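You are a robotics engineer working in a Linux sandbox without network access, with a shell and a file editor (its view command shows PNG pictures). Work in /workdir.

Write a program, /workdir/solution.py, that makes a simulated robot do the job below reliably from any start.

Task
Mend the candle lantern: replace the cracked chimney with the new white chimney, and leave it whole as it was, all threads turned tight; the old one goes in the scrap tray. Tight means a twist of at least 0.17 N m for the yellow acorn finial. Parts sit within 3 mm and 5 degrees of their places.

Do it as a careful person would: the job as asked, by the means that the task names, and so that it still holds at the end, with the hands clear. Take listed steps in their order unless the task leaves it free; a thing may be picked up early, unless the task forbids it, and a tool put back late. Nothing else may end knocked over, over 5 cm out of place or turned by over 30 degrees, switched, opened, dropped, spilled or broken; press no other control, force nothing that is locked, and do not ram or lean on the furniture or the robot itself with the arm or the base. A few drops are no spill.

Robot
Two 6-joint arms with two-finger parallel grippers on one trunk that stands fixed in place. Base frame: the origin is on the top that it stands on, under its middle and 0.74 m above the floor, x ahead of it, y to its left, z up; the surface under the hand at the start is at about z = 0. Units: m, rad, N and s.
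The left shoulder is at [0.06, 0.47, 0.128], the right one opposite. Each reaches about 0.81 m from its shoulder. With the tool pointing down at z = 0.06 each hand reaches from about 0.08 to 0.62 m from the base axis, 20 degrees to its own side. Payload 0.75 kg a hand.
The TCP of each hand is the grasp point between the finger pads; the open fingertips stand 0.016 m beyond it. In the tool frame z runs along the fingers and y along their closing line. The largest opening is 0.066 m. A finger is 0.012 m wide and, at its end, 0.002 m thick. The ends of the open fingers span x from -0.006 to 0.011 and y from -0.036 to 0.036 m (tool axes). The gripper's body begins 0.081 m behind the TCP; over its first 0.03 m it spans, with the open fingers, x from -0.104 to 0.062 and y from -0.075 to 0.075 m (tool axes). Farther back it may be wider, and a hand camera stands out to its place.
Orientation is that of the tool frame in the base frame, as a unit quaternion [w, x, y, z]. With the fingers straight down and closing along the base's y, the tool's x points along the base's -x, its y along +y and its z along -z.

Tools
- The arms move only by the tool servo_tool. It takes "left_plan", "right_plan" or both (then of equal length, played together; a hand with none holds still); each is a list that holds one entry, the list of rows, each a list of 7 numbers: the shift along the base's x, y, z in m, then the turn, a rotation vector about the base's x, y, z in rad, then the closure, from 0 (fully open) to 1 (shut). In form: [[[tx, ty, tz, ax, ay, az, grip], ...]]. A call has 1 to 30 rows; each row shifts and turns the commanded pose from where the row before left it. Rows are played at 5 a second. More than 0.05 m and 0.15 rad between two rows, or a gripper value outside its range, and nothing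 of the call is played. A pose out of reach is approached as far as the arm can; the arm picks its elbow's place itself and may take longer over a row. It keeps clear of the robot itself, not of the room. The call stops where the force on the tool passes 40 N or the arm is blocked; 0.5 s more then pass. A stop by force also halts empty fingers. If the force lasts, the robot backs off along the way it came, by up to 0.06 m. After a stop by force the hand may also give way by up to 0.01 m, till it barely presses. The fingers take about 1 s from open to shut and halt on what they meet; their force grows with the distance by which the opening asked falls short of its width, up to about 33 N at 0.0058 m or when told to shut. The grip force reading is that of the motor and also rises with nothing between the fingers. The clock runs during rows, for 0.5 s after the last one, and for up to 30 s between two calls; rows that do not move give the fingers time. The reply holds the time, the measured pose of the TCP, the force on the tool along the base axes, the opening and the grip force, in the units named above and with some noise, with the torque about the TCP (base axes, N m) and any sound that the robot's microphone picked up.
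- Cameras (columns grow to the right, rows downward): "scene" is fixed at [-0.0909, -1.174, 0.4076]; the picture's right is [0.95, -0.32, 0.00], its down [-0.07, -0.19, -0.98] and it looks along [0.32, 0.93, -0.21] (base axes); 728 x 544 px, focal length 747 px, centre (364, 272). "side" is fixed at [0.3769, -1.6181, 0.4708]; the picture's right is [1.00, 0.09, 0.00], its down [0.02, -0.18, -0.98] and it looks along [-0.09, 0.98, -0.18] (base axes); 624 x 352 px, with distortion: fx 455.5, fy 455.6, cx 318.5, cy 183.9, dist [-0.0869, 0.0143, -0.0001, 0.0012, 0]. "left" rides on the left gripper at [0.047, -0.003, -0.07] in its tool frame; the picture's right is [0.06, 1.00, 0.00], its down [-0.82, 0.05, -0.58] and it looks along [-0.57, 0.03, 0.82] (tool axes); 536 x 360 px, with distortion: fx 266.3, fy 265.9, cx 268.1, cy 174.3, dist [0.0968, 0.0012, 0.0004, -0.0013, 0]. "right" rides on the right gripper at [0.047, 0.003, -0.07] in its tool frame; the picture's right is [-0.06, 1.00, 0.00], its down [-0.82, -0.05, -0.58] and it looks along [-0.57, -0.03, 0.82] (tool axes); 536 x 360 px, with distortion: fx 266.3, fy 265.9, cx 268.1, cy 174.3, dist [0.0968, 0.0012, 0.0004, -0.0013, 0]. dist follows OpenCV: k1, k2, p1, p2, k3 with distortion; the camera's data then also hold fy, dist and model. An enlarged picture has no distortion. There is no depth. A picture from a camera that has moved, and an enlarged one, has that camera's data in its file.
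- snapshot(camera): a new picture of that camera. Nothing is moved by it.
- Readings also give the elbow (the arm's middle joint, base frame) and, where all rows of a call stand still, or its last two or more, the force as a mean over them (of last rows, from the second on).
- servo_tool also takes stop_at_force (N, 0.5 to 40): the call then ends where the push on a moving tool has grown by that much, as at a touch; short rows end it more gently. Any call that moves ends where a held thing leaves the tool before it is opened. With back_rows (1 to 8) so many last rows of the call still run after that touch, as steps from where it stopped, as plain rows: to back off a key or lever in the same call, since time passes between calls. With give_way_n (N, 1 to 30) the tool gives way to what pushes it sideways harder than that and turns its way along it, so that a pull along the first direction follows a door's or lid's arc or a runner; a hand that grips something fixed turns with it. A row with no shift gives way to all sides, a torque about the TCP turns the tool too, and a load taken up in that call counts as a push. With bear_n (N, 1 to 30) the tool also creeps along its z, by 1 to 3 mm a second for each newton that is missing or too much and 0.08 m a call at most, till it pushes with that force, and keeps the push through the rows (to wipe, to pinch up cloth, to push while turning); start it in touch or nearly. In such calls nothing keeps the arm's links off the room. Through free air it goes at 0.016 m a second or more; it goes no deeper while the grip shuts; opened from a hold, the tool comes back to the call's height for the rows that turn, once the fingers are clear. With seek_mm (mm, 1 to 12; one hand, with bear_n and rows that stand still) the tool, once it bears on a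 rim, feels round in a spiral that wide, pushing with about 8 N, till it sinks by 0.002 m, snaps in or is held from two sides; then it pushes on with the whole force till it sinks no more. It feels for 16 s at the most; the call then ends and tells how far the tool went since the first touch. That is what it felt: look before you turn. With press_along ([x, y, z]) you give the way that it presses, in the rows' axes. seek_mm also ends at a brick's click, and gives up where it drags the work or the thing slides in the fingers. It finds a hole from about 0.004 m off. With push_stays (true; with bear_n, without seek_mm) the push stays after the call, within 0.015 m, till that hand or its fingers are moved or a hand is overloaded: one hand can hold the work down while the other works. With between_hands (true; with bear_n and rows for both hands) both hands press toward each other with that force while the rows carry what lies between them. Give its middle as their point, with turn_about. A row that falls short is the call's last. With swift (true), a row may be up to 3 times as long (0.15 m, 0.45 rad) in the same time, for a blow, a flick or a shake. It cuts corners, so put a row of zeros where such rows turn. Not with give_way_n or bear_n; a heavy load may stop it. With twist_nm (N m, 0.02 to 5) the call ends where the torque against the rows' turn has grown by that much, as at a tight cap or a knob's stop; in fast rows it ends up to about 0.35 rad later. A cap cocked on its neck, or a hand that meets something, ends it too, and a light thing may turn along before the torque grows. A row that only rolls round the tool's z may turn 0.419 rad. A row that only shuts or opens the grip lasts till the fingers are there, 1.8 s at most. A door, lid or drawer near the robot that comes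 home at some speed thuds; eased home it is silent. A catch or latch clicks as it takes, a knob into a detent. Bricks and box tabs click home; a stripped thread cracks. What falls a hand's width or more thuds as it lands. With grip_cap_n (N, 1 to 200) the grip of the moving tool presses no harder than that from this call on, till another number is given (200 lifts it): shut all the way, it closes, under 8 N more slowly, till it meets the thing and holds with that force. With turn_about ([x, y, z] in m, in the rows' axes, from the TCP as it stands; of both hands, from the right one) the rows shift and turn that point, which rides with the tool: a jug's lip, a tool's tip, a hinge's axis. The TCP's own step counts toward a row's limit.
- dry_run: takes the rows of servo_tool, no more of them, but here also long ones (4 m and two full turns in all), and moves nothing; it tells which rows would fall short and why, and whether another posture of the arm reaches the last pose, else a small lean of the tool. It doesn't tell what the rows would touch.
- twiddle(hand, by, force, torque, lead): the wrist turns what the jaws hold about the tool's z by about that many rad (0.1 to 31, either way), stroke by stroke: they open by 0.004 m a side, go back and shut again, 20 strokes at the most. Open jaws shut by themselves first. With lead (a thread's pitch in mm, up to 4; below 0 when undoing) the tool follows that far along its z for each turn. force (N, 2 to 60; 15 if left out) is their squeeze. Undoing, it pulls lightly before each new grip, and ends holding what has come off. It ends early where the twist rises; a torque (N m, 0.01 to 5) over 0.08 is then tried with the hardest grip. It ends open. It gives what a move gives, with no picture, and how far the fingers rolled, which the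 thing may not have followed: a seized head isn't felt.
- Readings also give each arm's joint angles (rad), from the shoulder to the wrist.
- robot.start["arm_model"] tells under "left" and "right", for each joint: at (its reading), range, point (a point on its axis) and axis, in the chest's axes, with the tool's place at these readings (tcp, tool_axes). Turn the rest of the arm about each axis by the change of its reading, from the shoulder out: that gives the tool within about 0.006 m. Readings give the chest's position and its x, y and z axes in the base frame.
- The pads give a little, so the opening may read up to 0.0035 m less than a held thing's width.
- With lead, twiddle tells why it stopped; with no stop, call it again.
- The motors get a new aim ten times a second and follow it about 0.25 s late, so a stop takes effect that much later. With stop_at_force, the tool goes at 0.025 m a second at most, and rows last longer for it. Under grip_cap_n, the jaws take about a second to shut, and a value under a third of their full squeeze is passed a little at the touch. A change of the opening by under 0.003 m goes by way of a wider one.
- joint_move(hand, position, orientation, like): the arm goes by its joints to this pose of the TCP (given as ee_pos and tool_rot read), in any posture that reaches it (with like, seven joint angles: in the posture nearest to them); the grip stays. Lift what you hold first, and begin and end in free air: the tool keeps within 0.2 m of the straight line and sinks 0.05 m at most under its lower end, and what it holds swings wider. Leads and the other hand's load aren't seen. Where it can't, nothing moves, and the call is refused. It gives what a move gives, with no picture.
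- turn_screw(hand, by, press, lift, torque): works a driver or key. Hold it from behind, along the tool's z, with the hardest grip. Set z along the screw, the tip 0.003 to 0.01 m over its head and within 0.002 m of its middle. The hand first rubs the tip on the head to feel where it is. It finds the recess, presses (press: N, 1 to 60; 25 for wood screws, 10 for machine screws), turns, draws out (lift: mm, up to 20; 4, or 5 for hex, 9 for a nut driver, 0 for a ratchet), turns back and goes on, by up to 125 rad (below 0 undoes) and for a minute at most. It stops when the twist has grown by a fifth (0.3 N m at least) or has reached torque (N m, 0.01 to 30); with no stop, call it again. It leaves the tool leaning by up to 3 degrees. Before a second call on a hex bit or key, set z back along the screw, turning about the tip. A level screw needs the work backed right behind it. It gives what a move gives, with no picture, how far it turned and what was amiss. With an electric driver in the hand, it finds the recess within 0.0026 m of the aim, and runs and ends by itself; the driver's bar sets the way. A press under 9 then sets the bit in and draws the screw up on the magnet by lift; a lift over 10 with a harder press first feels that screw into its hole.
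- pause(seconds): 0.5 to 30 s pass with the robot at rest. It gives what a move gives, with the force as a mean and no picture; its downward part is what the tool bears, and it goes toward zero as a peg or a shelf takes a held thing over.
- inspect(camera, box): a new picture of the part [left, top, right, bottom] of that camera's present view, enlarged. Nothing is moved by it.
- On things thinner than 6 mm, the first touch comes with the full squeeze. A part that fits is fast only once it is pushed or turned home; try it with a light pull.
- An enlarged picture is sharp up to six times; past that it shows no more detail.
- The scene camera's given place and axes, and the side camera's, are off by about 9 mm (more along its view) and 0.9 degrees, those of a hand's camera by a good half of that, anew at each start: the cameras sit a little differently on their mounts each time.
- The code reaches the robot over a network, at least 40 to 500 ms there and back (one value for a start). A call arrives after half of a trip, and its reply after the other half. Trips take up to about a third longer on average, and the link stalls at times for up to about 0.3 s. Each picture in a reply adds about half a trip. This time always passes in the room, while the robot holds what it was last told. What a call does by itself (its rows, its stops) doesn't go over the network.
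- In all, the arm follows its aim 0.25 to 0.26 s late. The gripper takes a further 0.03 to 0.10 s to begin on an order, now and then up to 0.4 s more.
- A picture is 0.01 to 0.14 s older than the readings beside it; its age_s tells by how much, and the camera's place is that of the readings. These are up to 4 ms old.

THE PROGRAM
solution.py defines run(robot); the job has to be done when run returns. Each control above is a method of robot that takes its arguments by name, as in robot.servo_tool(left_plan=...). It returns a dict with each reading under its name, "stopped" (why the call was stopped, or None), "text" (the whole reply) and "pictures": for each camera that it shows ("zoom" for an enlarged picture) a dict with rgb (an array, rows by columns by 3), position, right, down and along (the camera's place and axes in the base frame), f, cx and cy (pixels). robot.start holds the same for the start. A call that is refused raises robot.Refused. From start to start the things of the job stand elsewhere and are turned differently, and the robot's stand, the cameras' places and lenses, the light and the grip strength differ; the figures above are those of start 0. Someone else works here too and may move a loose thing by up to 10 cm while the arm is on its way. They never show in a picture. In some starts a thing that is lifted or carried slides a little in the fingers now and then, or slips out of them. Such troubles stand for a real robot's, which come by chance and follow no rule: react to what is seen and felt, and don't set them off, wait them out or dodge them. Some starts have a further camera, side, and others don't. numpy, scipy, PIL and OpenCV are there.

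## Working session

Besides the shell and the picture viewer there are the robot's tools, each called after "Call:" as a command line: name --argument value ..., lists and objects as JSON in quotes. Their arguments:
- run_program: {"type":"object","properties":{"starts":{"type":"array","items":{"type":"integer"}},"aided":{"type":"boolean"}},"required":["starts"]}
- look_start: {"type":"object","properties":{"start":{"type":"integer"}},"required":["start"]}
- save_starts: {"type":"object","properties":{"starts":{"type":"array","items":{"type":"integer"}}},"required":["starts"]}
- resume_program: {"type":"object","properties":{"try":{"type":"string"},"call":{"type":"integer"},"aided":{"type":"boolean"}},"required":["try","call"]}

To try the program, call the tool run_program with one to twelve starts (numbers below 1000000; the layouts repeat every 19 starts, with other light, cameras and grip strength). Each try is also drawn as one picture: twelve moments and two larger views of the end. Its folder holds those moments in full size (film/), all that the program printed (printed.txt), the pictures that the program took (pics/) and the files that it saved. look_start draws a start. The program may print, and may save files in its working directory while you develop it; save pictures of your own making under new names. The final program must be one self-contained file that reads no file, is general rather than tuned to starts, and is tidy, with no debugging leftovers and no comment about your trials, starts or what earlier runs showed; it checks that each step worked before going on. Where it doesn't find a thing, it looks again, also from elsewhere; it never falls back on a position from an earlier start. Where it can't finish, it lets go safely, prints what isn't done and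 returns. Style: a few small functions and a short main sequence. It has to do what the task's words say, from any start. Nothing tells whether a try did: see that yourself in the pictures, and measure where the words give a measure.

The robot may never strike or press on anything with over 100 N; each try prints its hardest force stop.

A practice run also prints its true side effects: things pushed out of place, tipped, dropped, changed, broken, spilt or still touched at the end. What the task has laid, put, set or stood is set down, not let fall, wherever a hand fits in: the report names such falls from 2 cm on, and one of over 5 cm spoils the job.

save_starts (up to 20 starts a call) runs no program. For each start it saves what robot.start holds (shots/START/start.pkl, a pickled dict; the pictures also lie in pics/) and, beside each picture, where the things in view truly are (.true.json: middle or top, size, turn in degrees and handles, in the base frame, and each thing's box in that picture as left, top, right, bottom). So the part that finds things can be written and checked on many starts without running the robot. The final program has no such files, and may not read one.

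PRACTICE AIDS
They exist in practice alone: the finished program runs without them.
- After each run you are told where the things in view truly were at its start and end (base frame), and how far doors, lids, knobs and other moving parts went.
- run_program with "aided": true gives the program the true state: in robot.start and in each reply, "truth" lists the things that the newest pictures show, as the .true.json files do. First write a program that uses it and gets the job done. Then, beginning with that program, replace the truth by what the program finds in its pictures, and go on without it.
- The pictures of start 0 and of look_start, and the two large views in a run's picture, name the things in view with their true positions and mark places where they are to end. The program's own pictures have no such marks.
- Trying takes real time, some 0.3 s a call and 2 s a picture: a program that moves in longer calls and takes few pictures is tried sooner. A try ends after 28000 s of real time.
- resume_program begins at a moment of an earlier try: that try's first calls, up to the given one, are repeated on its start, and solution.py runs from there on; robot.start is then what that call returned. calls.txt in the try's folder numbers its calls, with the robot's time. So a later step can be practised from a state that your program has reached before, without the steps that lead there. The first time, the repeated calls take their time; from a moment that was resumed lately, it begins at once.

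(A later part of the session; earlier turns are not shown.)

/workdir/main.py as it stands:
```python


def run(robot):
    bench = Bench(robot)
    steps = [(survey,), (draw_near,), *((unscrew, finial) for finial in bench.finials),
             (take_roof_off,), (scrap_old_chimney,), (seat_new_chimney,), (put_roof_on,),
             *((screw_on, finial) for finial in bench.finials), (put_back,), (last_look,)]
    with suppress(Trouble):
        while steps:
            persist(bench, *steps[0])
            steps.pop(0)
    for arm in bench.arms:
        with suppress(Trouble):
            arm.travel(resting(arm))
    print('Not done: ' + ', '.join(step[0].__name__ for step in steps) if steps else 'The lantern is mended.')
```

View /workdir/v/a.png

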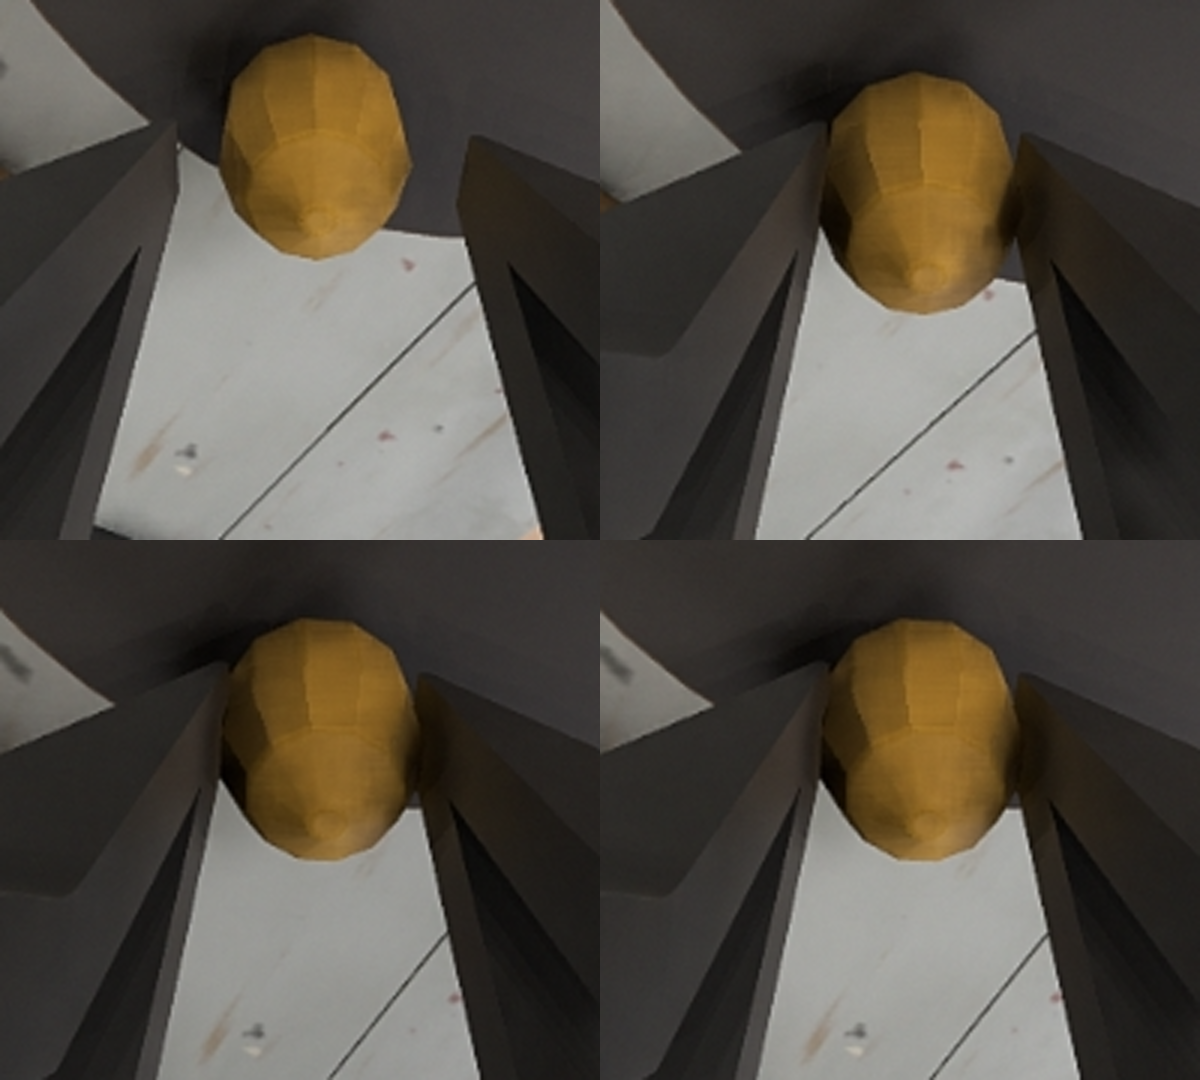

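```bash
cd /workdir && ls && wc -l core.py job.py main.py dev.py exp*.py && cat core.py
```

```text
base.py
cal.pkl
core.py
core_v1.py
core_v2.py
core_v3.py
core_v4.py
core_v5.py
core_v6.py
dev.py
exp.py
exp_clear.py
exp_curve.py
exp_main.py
exp_settle.py
exp_threads.py
exp_tight.py
exp_touch.py
job.py
job_v2.py
job_v3.py
job_v4.py
job_v5.py
job_v6.py
kin.py
lg.sh
main.py
mk.sh
mont.py
off.py
pics
plot.py
prof.py
r.py
runs
shots
solution.py
start0
t1.py
t10.py
t11.py
t12.py
t13.py
t14.py
t15.py
t16.py
t17.py
t18.py
t19.py
t2.py
t20.py
t21.py
t22.py
t23.py
t24.py
t25.py
t26.py
t27.py
t28.py
t29.py
t3.py
t30.py
t31.py
t32.py
t33.py
t34.py
t35.py
t36.py
t37.py
t38.py
t39.py
t4.py
t40.py
t41.py
t42.py
t43.py
t44.py
t45.py
t46.py
t5.py
t6.py
t7.py
t8.py
t9.py
tl.py
tr.sh
v
vis.py
  621 core.py
  687 job.py
   15 main.py
  104 dev.py
   23 exp.py
   24 exp_clear.py
   23 exp_curve.py
   12 exp_main.py
   15 exp_settle.py
   14 exp_threads.py
   15 exp_tight.py
   19 exp_touch.py
 1572 total
import copy
import warnings
from contextlib import suppress
from dataclasses import dataclass

import cv2
import numpy as np
from numpy.linalg import inv, norm
from scipy import ndimage
from scipy.optimize import least_squares
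from scipy.spatial import ConvexHull
from scipy.spatial.transform import Rotation


class Trouble(Exception):
    """A step did not work."""


# ---------------------------------------------------------------- geometry

def frame(shift=(0, 0, 0), turn=(0, 0, 0)):
    pose = np.eye(4)
    pose[:3, :3] = Rotation.from_rotvec(turn).as_matrix()
    pose[:3, 3] = shift
    return pose


def from_axes(place, axes):
    return frame(place, Rotation.from_matrix(np.transpose(axes)).as_rotvec())


def apply(pose, points):
    return np.asarray(points) @ pose[:3, :3].T + pose[:3, 3]


def turn_of(pose):
    return Rotation.from_matrix(pose[:3, :3]).as_rotvec()


def twist(pose):
    return np.r_[pose[:3, 3], turn_of(pose)]


def gap(goal, pose):
    """Shift and turn, in the base's axes, from one pose to another."""
    return np.r_[goal[:3, 3] - pose[:3, 3], turn_of(goal @ inv(pose))]


def raised(pose, by):
    return frame([0, 0, by]) @ pose


def heading(vector):
    return np.arctan2(vector[1], vector[0])


def unit(angle):
    return np.array([np.cos(angle), np.sin(angle), 0.0])


def wrap(angle):
    return (angle + np.pi) % (2 * np.pi) - np.pi


def upright(place, yaw=0.0):
    return frame(place, [0, 0, yaw])


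def downward(place, yaw, lean=0.0):
    """Tool pose with the fingers down, the camera facing along yaw and the tips leaning that way."""
    return upright(place, yaw) @ frame(turn=[0, np.pi - lean, 0])


# ---------------------------------------------------------------- shapes

class Solid:
    """A convex piece of a thing; colour names the picture channel in which it stands out."""

    def __init__(self, points, colour=None, weight=1.0):
        hull = ConvexHull(points)
        self.points = points[hull.vertices]
        self.planes = np.unique(hull.equations.round(6), axis=0)
        self.colour, self.weight = colour, weight

    def hides(self, eye, points):
        height = self.planes[:, :3] @ eye + self.planes[:, 3] + 2e-4
        slope = (points - eye) @ self.planes[:, :3].T
        cut = -height / np.where(abs(slope) < 1e-12, 1e-12, slope)
        enter = np.where(slope < 0, cut, 0).max(1)
        leave = np.where(slope >= 0, cut, 1).min(1)
        return np.maximum(enter, 0) < np.minimum(leave, 1)


def lathe(profile, colour=None, at=(0, 0, 0), sides=48, weight=1.0):
    """A turned piece from its (radius, height) pairs in mm."""
    angles = np.arange(sides) * 2 * np.pi / sides
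    rings = [np.c_[r * np.cos(angles), r * np.sin(angles), np.full(sides, z)] for r, z in profile]
    return Solid(np.vstack(rings) / 1000 + at, colour, weight)


def shifted(model, by):
    return [Solid(solid.points + by, solid.colour, solid.weight) for solid in model]


def post_shape(at):
    return [lathe([(6, 44), (8.5, 68), (5.5, 138)], 'dark', at, 16), lathe([(9, 138), (9, 150)], 'dark', at, 24),
            lathe([(4, 150), (4, 168), (3, 169)], 'light', at, 24)]


def ring_shape():
    round_ring, round_wire = np.meshgrid(np.arange(20) * np.pi / 10, np.arange(12) * np.pi / 6)
    radius = 17 + 3 * np.cos(round_wire)
    points = [radius * np.cos(round_ring), 3 * np.sin(round_wire), 58 + radius * np.sin(round_ring)]
    return Solid(np.reshape(points, (3, -1)).T / 1000, 'copper', 0.5)


def rim_shape():
    angles = np.arange(16) // 4 * np.pi / 2 + np.arange(16) % 4 * np.pi / 6
    corners = np.repeat([[51, 71], [-51, 71], [-51, -71], [51, -71]], 4, 0) + 6 * np.c_[np.cos(angles), np.sin(angles)]
    return Solid(np.array([[*corner, z] for corner in corners for z in (29.9, 30)]) / 1000, 'dark')


def finger_shapes(width, margin=0.0):
    """Both fingers in the tool frame; with a margin they are padded and include the knuckles."""
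    corners = np.array([[9.3, 0, 14.6], [9.3, 2, 14.6], [-0.6, 0, 14.6], [-0.6, 2, 14.6],
                        [22.8, 6.27, -52], [22.8, 30.9, -52], [-24.6, 6.27, -52], [-24.6, 30.9, -52]])
    pieces = [corners / 1000]
    if margin:
        steps = np.vstack([np.eye(3), -np.eye(3)]) * margin
        pieces = [(pieces[0][:, None] + steps).reshape(-1, 3),
                  np.array([[x, y, z] for x, z in ((19, -36), (30, -49), (36, -62), (0, -62))
                            for y in (4, 40)]) / 1000]
    return [Solid((piece + [0, width / 2, 0]) * [1, side, 1], 'dark')
            for piece in pieces for side in (1, -1)]


def around(radius, degrees, height):
    return radius * unit(np.radians(degrees)) + [0, 0, height]


POSTS = [around(0.062, angle, 0) for angle in (90, 210, 330)]
ROOF_SEAT, ROOF_TOP, CHIMNEY_SEAT = (np.array([0, 0, height]) for height in (0.150, 0.160, 0.024))
FINIAL = [lathe([(11.5, 1.2), (12.35, 2), (12.35, 17.5), (8.9, 25.5), (2, 30.8)], 'yellow', sides=24)]
ROOF = [lathe([(78, 0), (78, 10)], 'dark', sides=96), lathe([(27, 10), (25, 18), (7, 38)], 'copper'), ring_shape()]
STUD = [lathe([(3.7, 0), (3.7, 7.5), (2.9, 9)], 'light', sides=24)]
HOLES = [lathe([(5, 10.3), (5, 10.4)], 'dark', post, 24) for post in POSTS]
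STAND = [lathe([(82, 0), (82, 14), (74, 24)], 'dark', sides=96), lathe([(33.5, 24), (33.5, 33)], 'copper'),
         lathe([(11, 38), (11, 76)], 'yellow'), *(solid for post in POSTS for solid in post_shape(post))]
SLEEVE = [lathe([(30, 0), (30, 124)])]
CHIMNEY = [lathe([(28, 0), (28, 124)], 'light'), lathe([(24.6, 124.3), (24.6, 124.4)], 'dark')]
TRAY = [rim_shape()]

WHOLE_PROBES = ([('yellow', around(62, a, 176), around(55, a + 60, 160)) for a in (90, 210, 330)] * 2
                + [('copper', around(0, 0, 172), around(55, a, 160)) for a in (30, 150, 270)])
CHIMNEY_PROBES = ([('light', around(24, a, z), around(36, a, z)) for a in (90, 270) for z in (30, 60, 90)]
                  + [('light', around(28, a, 112), around(8, a, 124)) for a in (135, 180, 225)]
                  + [('light', around(28, 180, 12), around(38, 180, 0))])
FINIAL_PROBES = [('yellow', around(6, a, 15), around(26, a, 15)) for a in range(0, 360, 60)]
ROOF_PROBES = ([('copper', around(10, a, 22), around(50, a, 10)) for a in (90, 180, 270)]
               + [('dark', around(68, a, 10), around(92, a, 5)) for a in range(0, 360, 60)])
STAND_PROBES = [('dark', around(66, a, 24), around(96, a, 0)) for a in range(60, 301, 30)]


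# ---------------------------------------------------------------- pictures

MIX = {'dark': [-1 / 3] * 3, 'light': [1 / 3] * 3, 'yellow': [0.5, 0.5, -1], 'copper': [1, -0.5, -0.5]}
CONTRAST = {'dark': 0.4, 'light': 0.3, 'yellow': 0.8, 'copper': 0.35}


class Picture:
    def __init__(self, data):
        self.rgb = data['rgb'].astype(np.float32)
        self.focal = np.array([data['f'], data.get('fy', data['f'])])
        self.centre = np.array([data['cx'], data['cy']]) - 0.5
        self.dist = np.array(data.get('dist', np.zeros(5)), float)
        self.pose = from_axes(data['position'], [data['right'], data['down'], data['along']])
        self.blockers = []

    def channel(self, colour, rgb=None):
        return (self.rgb if rgb is None else rgb) @ np.float32(MIX[colour])

    def project(self, points):
        """Pixels of points given in the base frame."""
        local = (points - self.pose[:3, 3]) @ self.pose[:3, :3]
        depth = np.maximum(local[..., 2], 1e-3)
        x, y = local[..., 0] / depth, local[..., 1] / depth
        k1, k2, p1, p2, k3 = self.dist
        r2 = np.minimum(x * x + y * y, 2.5)
        k = 1 + r2 * (k1 + r2 * (k2 + r2 * k3))
        bent = [x * k + 2 * p1 * x * y + p2 * (r2 + 2 * x * x), y * k + p1 * (r2 + 2 * y * y) + 2 * p2 * x * y]
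        return np.stack(bent, -1) * self.focal + self.centre

    def inside(self, pixels, margin=3):
        return ((pixels >= margin) & (pixels < np.array(self.rgb.shape[1::-1]) - margin)).all(-1)

    def logs(self, blockers=()):
        """Logarithms of the colours; not a number where the hand, its load or a blocker is seen."""
        mask = np.zeros(self.rgb.shape[:2], np.uint8)
        for solid, pose in [*self.blockers, *blockers]:
            pixels = outline(self, solid, pose)[1]
            if len(pixels):
                cv2.fillPoly(mask, [pixels.clip(-3000, 3000).round().astype(np.int32)], 1)
        return np.where(mask[..., None], np.nan, np.log(cv2.GaussianBlur(self.rgb, (0, 0), 1) + 10))

    def sample(self, pixels):
        return cv2.remap(self.rgb, pixels.astype(np.float32), None, cv2.INTER_LINEAR,
                         borderMode=cv2.BORDER_REPLICATE)


def outline(picture, solid, pose):
    """Evenly spaced points of a solid's outline: its own coordinates, pixels and outward normals."""
    local = apply(inv(picture.pose) @ pose, solid.points)
    if local[:, 2].min() < 0.003:
        return np.zeros((0, 3)), np.zeros((0, 2)), np.zeros((0, 2))
    flat = local[:, :2] / local[:, 2:] * picture.focal
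    hull = cv2.convexHull(flat.astype(np.float32), returnPoints=False)[:, 0]
    hull = np.r_[hull, hull[0]]
    run = np.r_[0, np.cumsum(norm(np.diff(flat[hull], axis=0), axis=1))]
    count = int(np.clip(run[-1] / 4, 12, 400))
    stops = (np.arange(count) + 0.5) * run[-1] / count
    side = np.searchsorted(run, stops) - 1
    share = ((stops - run[side]) / (run[side + 1] - run[side]))[:, None]
    first, last = hull[side], hull[side + 1]
    share = share / local[last, 2:] / (share / local[last, 2:] + (1 - share) / local[first, 2:])
    along = solid.points[last] - solid.points[first]
    points = solid.points[first] + share * along
    pixels = picture.project(apply(pose, points))
    tangent = picture.project(apply(pose, points + 1e-3 * along)) - pixels
    return points, pixels, tangent[:, ::-1] * [1, -1] / (norm(tangent, axis=1)[:, None] + 1e-15)


def visible_outline(picture, model, pose, blockers=()):
    """The outlines of a model's coloured solids, as far as nothing known hides them."""
    others = [(solid, pose) for solid in model] + list(blockers) + picture.blockers
    for solid in model:
        if solid.colour:
            points, pixels, normals = outline(picture, solid, pose)
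            seen = picture.inside(pixels)
            for other, its_pose in others:
                if (other is not solid or its_pose is not pose) and seen.any():
                    back = inv(its_pose)
                    seen[seen] = ~other.hides(apply(back, picture.pose[:3, 3]), apply(back @ pose, points[seen]))
            if seen.any():
                yield solid, points[seen], pixels[seen], normals[seen]


def nearest_edges(picture, colour, pixels, normals, reach):
    """For each outline point, how far along its normal the best edge lies, and how strong it is."""
    steps = np.arange(-reach - 2, reach + 2.01, 0.5)
    lines = pixels[:, None] + normals[:, None] * steps[:, None]
    aside = normals[:, None, ::-1] * [1, -1]
    values = picture.channel(colour, sum(picture.sample(lines + aside * k) for k in (-1, 0, 1)) / 3)
    fall, steps = values[:, :-4] - values[:, 4:], steps[2:-2]
    before, peak, after = fall[:, :-2], fall[:, 1:-1], fall[:, 2:]
    merit = peak * (peak >= before) * (peak > after) * np.exp(-0.5 * (steps[1:-1] / reach) ** 2)
    top = np.arange(len(pixels)), merit.argmax(1)
    bend = np.minimum(before[top] - 2 * peak[top] + after[top], -1e-6)
    found = merit[top] > 3
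    offset = steps[1:-1][top[1]] + 0.25 * (before[top] - after[top]) / bend
    return np.where(found, offset, 0), np.where(found, peak[top], 0)


def fit(picture, model, prior, spread, reach=12, blockers=(), start=None):
    """Pull a model onto the picture's edges. Gives its pose and the share of its outline that matches."""
    pose = prior if start is None else start
    stiffness = np.diag(1 / np.square(spread))
    nudges = [frame(step[:3], step[3:]) for step in np.eye(6) * 1e-6]
    for reach in [r for r in (40, 28, 18, 12, 8, 5, 3, 2, 2) if r <= reach]:
        matches = []
        for solid, points, pixels, normals in visible_outline(picture, model, pose, blockers):
            offset, strength = nearest_edges(picture, solid.colour, pixels, normals, reach)
            matches.append((points, pixels, normals, offset, np.minimum(strength / 15, 1) * solid.weight))
        if sum(len(match[0]) for match in matches) < 10:
            return pose, 0.0
        points, pixels, normals, offsets, weights = map(np.concatenate, zip(*matches))
        slopes = np.array([((picture.project(apply(pose @ nudge, points)) - pixels) * normals).sum(1)
                           for nudge in nudges]) / 1e-6
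        misses = offsets
        for _ in range(4):
            trust = weights / (1 + (4 * misses / reach) ** 2) ** 2 / (reach / 2) ** 2
            step = np.linalg.solve((slopes * trust) @ slopes.T + stiffness,
                                   slopes @ (trust * offsets) - stiffness @ twist(inv(prior) @ pose))
            misses = offsets - step @ slopes
        pose = pose @ frame(step[:3], step[3:])
    return pose, np.mean((weights > 0) & (abs(misses) < 1))


def best(fits):
    return max(fits, key=lambda found: found[1], default=(None, 0))


def likely_poses(picture, probes, places, turns=None, count=3):
    """The few standing poses, out of these places, at which the probes answer best.

    A probe is a colour, a point of that colour and a point beside it (mm). The probes are tried
    at each of the turns, or else turned to face the camera."""
    places = places[picture.inside(picture.project(places + probes[0][1] / 1000), -40)]
    if not len(places):
        return []
    away = heading((places - picture.pose[:3, 3]).T)
    yaws = away[None] if turns is None else turns[:, None] + 0 * away
    logs = picture.logs()
    scores = np.zeros(yaws.shape)
    for colour, *pair in probes:
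        shade = picture.channel(colour, logs)
        values = []
        for x, y, z in np.array(pair) / 1000:
            turned = (x + 1j * y) * np.exp(1j * yaws)
            pixels = picture.project(places + np.stack([turned.real, turned.imag, z + 0 * yaws], -1))
            values.append(cv2.remap(shade, pixels.astype(np.float32), None, cv2.INTER_NEAREST, borderValue=np.nan))
< truncated lines 413-422 >
...above

CELL = 0.004
CELLS = np.stack(np.meshgrid(np.arange(-0.04, 0.66, CELL), np.arange(-0.58, 0.58, CELL), 0, indexing='ij'), -1)[:, :, 0]


def top_view(pictures, blockers):
    """For each cell, how much lighter and how much more coloured than the bare table it looks."""
    layers = []
    for picture in pictures:
        pixels = picture.project(CELLS + [0, 0, 0.02]).astype(np.float32)
        layer = cv2.remap(picture.logs(blockers), pixels, None, cv2.INTER_NEAREST, borderValue=[np.nan] * 3)
        layer[norm((CELLS - picture.pose[:3, 3])[..., :2], axis=-1) > 0.5] = np.nan
        layers.append(layer)
    layers = np.array(layers)
    with warnings.catch_warnings():
        warnings.simplefilter('ignore')
        layers -= np.nanmedian(layers, (1, 2), keepdims=True)
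        for _ in range(3):
            layers -= np.nanmedian(layers - np.nanmedian(layers, 0), (1, 2), keepdims=True)
        merged = np.nanmedian(layers, 0)
    merged -= np.nanmedian(merged, (0, 1))
    return merged.mean(-1), np.ptp(merged, axis=-1)


def free_room(light, colour):
    """For each cell, how far the bare table is seen to extend round it."""
    plain = ndimage.median_filter((light > -0.4) & (light < 0.42) & (colour < 0.12), 3)
    even = ndimage.morphological_gradient(ndimage.median_filter(np.nan_to_num(light), 3), 3) < 0.25
    return ndimage.distance_transform_edt(np.pad(plain & even, 1))[1:-1, 1:-1] * CELL


def tray_pose(light, colour, wanted):
    """Pose of the best grey rectangle with dark walls among the wanted cells, if there is one."""
    def mean(values, mask):
        total, seen = (cv2.filter2D(np.float32(image), -1, np.float32(mask / mask.sum()), borderType=0)
                       for image in (np.nan_to_num(values), np.isfinite(light)))
        return total / np.maximum(seen, 0.7)
    shade = np.clip(-light / 0.5, 0, 1) * (colour < 0.25)
    floor = (colour < 0.25) & (light > -0.8) & (light < 0)
    steps, yaws, scores = np.arange(-34, 35) * CELL, np.radians(np.arange(0, 180, 6)), []
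    for yaw in yaws:
        local = (steps[:, None] + 1j * steps) * np.exp(-1j * yaw)
        beyond = np.maximum(abs(local.real) - 0.060, abs(local.imag) - 0.080)
        walls = mean(shade, abs(beyond + 0.005) < 0.007) - mean(shade, abs(beyond - 0.020) < 0.008)
        scores.append(walls * mean(floor, beyond < -0.022) * wanted)
    turn, row, column = np.unravel_index(np.argmax(scores), np.shape(scores))
    return upright(CELLS[row, column], yaws[turn]) if np.max(scores) > 0.4 else None


# ---------------------------------------------------------------- arms

JOINTS = [0, 1, 3, 4, 5, 6]
OFFSET_SPREAD = np.array([0.02, 0.005, 0.008, 0.04, 0.04, 0.04])
LAG = np.array([0.002, 0.010, 0.006, 0.002, 0.003, 0.003])     # half of each joint's dead band
MOST_DROOP = np.array([0.02, 0.09, 0.06, 0.03, 0.05, 0.03])
MARGINS = np.array([[0, 0], [0, 0], [0.29, 0], [0, 0], [0, -0.04], [0.02, -0.02]])     # kept from the joints' ends
WIDEST = 0.066
WRIST, REACH = 0.2, 0.595       # from the grasp point to the wrist, and at most from there to the shoulder
CRUISE = 0.265                  # height at which the empty hand clears everything


class Arm:
    """One arm, with the joint offsets and camera mount that turn its readings into true poses."""

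    def __init__(self, robot, name):
        self.robot, self.name, self.state = robot, name, robot.start
        model = robot.start['arm_model'][name]
        chest = from_axes(robot.start['chest position'], robot.start['chest axes'])
        self.home_angles = np.array(model['at'])[JOINTS]
        self.limits = np.array(model['range'])[JOINTS] + MARGINS
        self.pivots = apply(chest, np.array(model['point'])[JOINTS])
        self.axes = np.array(model['axis'])[JOINTS] @ chest[:3, :3].T
        self.home_tool = chest @ from_axes(model['tcp'], model['tool_axes'])
        self.shoulder = self.pivots[1]
        self.mount = inv(self.home_tool) @ Picture(robot.start['pictures'][name]).pose
        self.offsets, self.droop, self.closure = np.zeros(6), np.zeros(6), 0.0
        self.aim = self.angles()
        self.sense = np.sign(self.axes[5] @ self.home_tool[:3, 2])
        self.load, self.grip = None, np.eye(4)

    def chain(self, angles):
        """Tool pose and Jacobian at these joint angles."""
        pose, pivots, axes = np.eye(4), [], []
        for pivot, axis, angle in zip(self.pivots, self.axes, angles - self.home_angles):
            pivots.append(apply(pose, pivot))
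            axes.append(pose[:3, :3] @ axis)
            pose = pose @ frame(pivot, axis * angle) @ frame(-pivot)
        pose = pose @ self.home_tool
        return pose, np.c_[np.cross(axes, pose[:3, 3] - pivots), axes].T

    def solve(self, goal, angles):
        for _ in range(40):
            pose, jacobian = self.chain(angles)
            error = gap(goal, pose)
            if abs(error).max() < 1e-5:
                break
            step = np.linalg.solve(jacobian.T @ jacobian + 1e-5 * np.eye(6), jacobian.T @ error)
            angles = angles + step / max(1, abs(step).max() / 0.4)
        return angles

    def reading(self, key):
        return np.array(self.state[f'{self.name}_{key}'])

    def angles(self):
        """The joint readings, refined by the finer reading of the tool's place."""
        coarse = self.reading('joint angles')[JOINTS]
        pose, jacobian = self.chain(coarse)
        slopes = jacobian[:3]
        return coarse + slopes.T @ np.linalg.solve(slopes @ slopes.T + 0.002 * np.eye(3),
                                                   self.reading('ee_pos') - pose[:3, 3])

    def tool(self):
        return self.chain(self.angles() + self.offsets)[0]

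    def support(self):
        """The upward force on the hand, as the shoulder's motor feels it."""
        lever = self.chain(self.angles())[1][:, 1]
        return lever @ np.r_[self.reading('contact_force'), self.reading('wrist_torque')] / lever[2]

    def call(self, control, **arguments):
        try:
            self.state = getattr(self.robot, control)(**arguments)
        except self.robot.Refused as refusal:
            raise Trouble(f'the {self.name} arm refused a move: {refusal}')
        return self.state

    def play(self, path, **options):
        """Lead the commanded joint angles along a path. True if it ended on the twist asked for."""
        for first in range(0, len(path), 30):
            part = np.clip(path[first:first + 30], *self.limits.T)
            poses = [self.chain(angles)[0] for angles in [self.aim, *part]]
            rows = [[*map(float, gap(new, old)), self.closure] for old, new in zip(poses, poses[1:])]
            reply = self.call('servo_tool', **{self.name + '_plan': [rows]}, **options)
            stopped = reply['stopped'] or ('out of reach' in reply['text'] and 'out of reach')
            self.aim = part[-1]
            if stopped:
                self.restart(self.angles() + self.droop)
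            if self.load and (self.reading('grip_width') < self.load.width - 0.004 or self.reading('grip_force') < 3):
                lost = self.let_go()
                raise Trouble(f'the {lost.name} slipped from the {self.name} hand')
            if stopped and 'torque grew' not in stopped:
                raise Trouble(f'the {self.name} arm did not get through a move: {stopped}')
            if stopped:
                return True
        return False

    def restart(self, angles):
        """Go to these angles by the joints; the commanded pose is known exactly from then on."""
        self.aim = np.clip(angles, *self.limits.T)
        goal = self.chain(self.aim)[0]
        self.call('joint_move', hand=self.name, position=goal[:3, 3].tolist(),
                  orientation=np.roll(Rotation.from_rotvec(turn_of(goal)).as_quat(), 1).tolist(),
                  like=np.insert(self.aim, 2, 0).tolist())

    def posture(self, goal):
        """True joint angles for a tool pose, with the elbow up and the wrist unwound."""
        away = self.bearing(goal[:3, 3])
        seed = [self.sense * away, 0.2, 1.0, 0, 1.7, self.sense * wrap(away - heading(-goal[:, 0]))]
        angles = self.solve(goal, np.array(seed))
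        angles[5] = wrap(angles[5])
        return angles

    def distance(self, place):
        return norm((place - self.shoulder)[..., :2], axis=-1)

    def bearing(self, place):
        return heading(place - self.shoulder)

    def reaches(self, goal):
        return (norm(apply(goal, [0, 0, -WRIST]) - self.shoulder) <= REACH
                and self.posture(goal)[4] < self.limits[4, 1] - 0.11)

    def eased(self, pose):
        """Tool pose that brings the load, or the empty hand, there: leaning outward as far as reach needs."""
        place = pose[:3, 3]
        for lean in np.radians(np.arange(50)):
            goal = frame(place, lean * unit(self.bearing(place) - np.pi / 2)) @ frame(-place) @ pose @ inv(self.grip)
            if self.reaches(goal):
                return goal
        raise Trouble(f'a place is out of the {self.name} arm\'s reach')

    def held(self):
        return self.tool() @ self.grip

    def turned(self, place, facing):
        """Upright pose of the load at a place, with the hand facing that way."""
        return upright(place, facing - heading(-inv(self.grip)[:, 0]))

    def move(self, goal, pace=0.03, free=True):
        """One straight move towards a true pose, with each joint's dead band taken up first.

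        What a move through free air falls short by is learnt as the joints' droop."""
        target = self.posture(goal) - self.offsets
        wanted = target - self.angles()
        taut = self.angles() + self.droop + np.clip(wanted / 0.002, -1, 1) * LAG
        start, end = self.chain(taut)[0][:3, 3], self.chain(taut + wanted)[0][:3, 3]
        count = int(max(norm(end - start) / pace, abs(wanted).sum() / 0.13)) + 1
        path = list(np.linspace(taut, taut + wanted, count + 1))
        if norm(end - start) > 0.06:
            path = [self.solve(frame(place, turn_of(self.chain(angles)[0])), angles)
                    for place, angles in zip(np.linspace(start, end, count + 1), path)]
        self.play(path + path[-1:] * (2 if count == 1 else 4))
        if free:
            gain = 1 if abs(wanted).max() > 0.1 else 0.6
            self.droop = np.clip(self.droop + gain * (target - self.angles()), -MOST_DROOP, MOST_DROOP)

    def relax(self):
        """Stop pushing on whatever the hand touches."""
        self.play([self.angles() + self.droop] * 2)

    def roll(self, by, rise=0.0, pace=0.4, **options):
        """Turn the last joint alone, while the hand rises evenly."""
        end = self.solve(raised(self.chain(self.aim)[0], rise), self.aim) + [0, 0, 0, 0, 0, self.sense * by]
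        return self.play(list(np.linspace(self.aim, end, int(abs(by) / pace) + 2)[1:]), **options)

    def settle(self, goal, within=0.0007, tries=6):
        for _ in range(tries):
            error = gap(goal, self.tool())
            if norm(error[:2]) < within and abs(error[2]) < 2 * within and norm(error[3:]) < 0.012:
                return True
            self.move(goal)
        return False

    def rise(self, height):
        """Go straight up till the load, or the empty hand, is at that height."""
        start = self.held()
        climb = height - start[2, 3]
        for by in np.linspace(0, climb, int(climb / 0.07) + 2)[1:] if climb > 0.008 else []:
            self.move(self.eased(raised(start, by)))

    def travel(self, pose):
        """Go up and across till the load, or the empty hand, is high above that pose."""
        height = max(self.load.cruise if self.load else CRUISE, pose[2, 3])
        goal = self.eased(raised(pose, height - pose[2, 3]))
        error = gap(goal, self.tool())
        if norm(error[:3]) > 0.01 or norm(error[3:]) > 0.05:
            self.rise(height)
            self.move(goal)
            self.restart(self.aim)

    def let_go(self):
        thing = self.load
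        thing.pose, self.load, self.grip = self.held(), None, np.eye(4)
        self.relax()
        self.set_opening(thing.opening)
        return thing

    def open_wide(self):
        if self.closure:
            self.set_opening(WIDEST)

    def set_opening(self, width):
        self.closure = float(np.clip(1 - width / WIDEST, 0, 1))
        self.play([self.aim])
        return float(self.reading('grip_width'))

    def look(self, box=None):
        reply = self.robot.inspect(camera=self.name, box=box) if box else self.robot.snapshot(camera=self.name)
        picture = Picture(next(iter(reply['pictures'].values())))
        picture.angles, picture.opening = self.angles(), self.reading('grip_width')
        self.place_camera(picture)
        if self.load:
            picture.blockers += [(solid, self.held()) for solid in self.load.model]
        return picture

    def place_camera(self, picture):
        tool = self.chain(picture.angles + self.offsets)[0]
        picture.pose = tool @ self.mount
        picture.blockers = [(solid, tool) for solid in finger_shapes(picture.opening, 0.0015)]

    def find_mount(self, pictures):
        """Where the camera sits on the hand, from the outline of the open fingers."""
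        merged = copy.copy(pictures[0])
        brightest = np.max([picture.rgb for picture in pictures], 0)
        merged.rgb = np.maximum(brightest, 0.5 * np.percentile(brightest, 75)).astype(np.float32)
        merged.pose, merged.blockers = np.eye(4), []
        fingers, prior = finger_shapes(self.reading('grip_width')), inv(self.mount)
        shifts = [np.array([x, y, z]) / 1000 for z in range(-30, 31, 10)
                  for x, y in ((0, 0), (6, 6), (-6, 6), (6, -6), (-6, -6))]
        pose, quality = best(fit(merged, fingers, prior, [0.01] * 6, 18, start=frame(by) @ prior) for by in shifts)
        self.mount = inv(pose)
        return quality


def find_offsets(arms, sightings, lantern):
    """Both arms' joint offsets from sightings (arm, joint angles, pose in the camera) of the lantern.

    Gives the lantern's pose and the worst miss, in units of a sighting's usual error."""
    def misses(values):
        offsets = dict(zip(arms, values[3:].reshape(-1, 6)))
        roof = upright([*values[:2], 0], values[2]) @ frame(ROOF_TOP)
        rows = [offset / OFFSET_SPREAD for offset in offsets.values()]
        for arm, angles, seen in sightings:
            pose = arm.chain(angles + offsets[arm])[0] @ arm.mount @ seen
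            rows.append(gap(pose @ frame(ROOF_TOP), roof) / ([0.0006] * 3 + [0.005] * 3))
        return np.concatenate(rows)
    first = np.r_[lantern[:2, 3], heading(lantern[:, 0]), np.zeros(6 * len(arms))]
    result = least_squares(misses, first, x_scale=0.01, loss='soft_l1')
    for arm, offset in zip(arms, result.x[3:].reshape(-1, 6)):
        arm.offsets = offset
    return upright([*result.x[:2], 0], result.x[2]), abs(result.fun).max()
```

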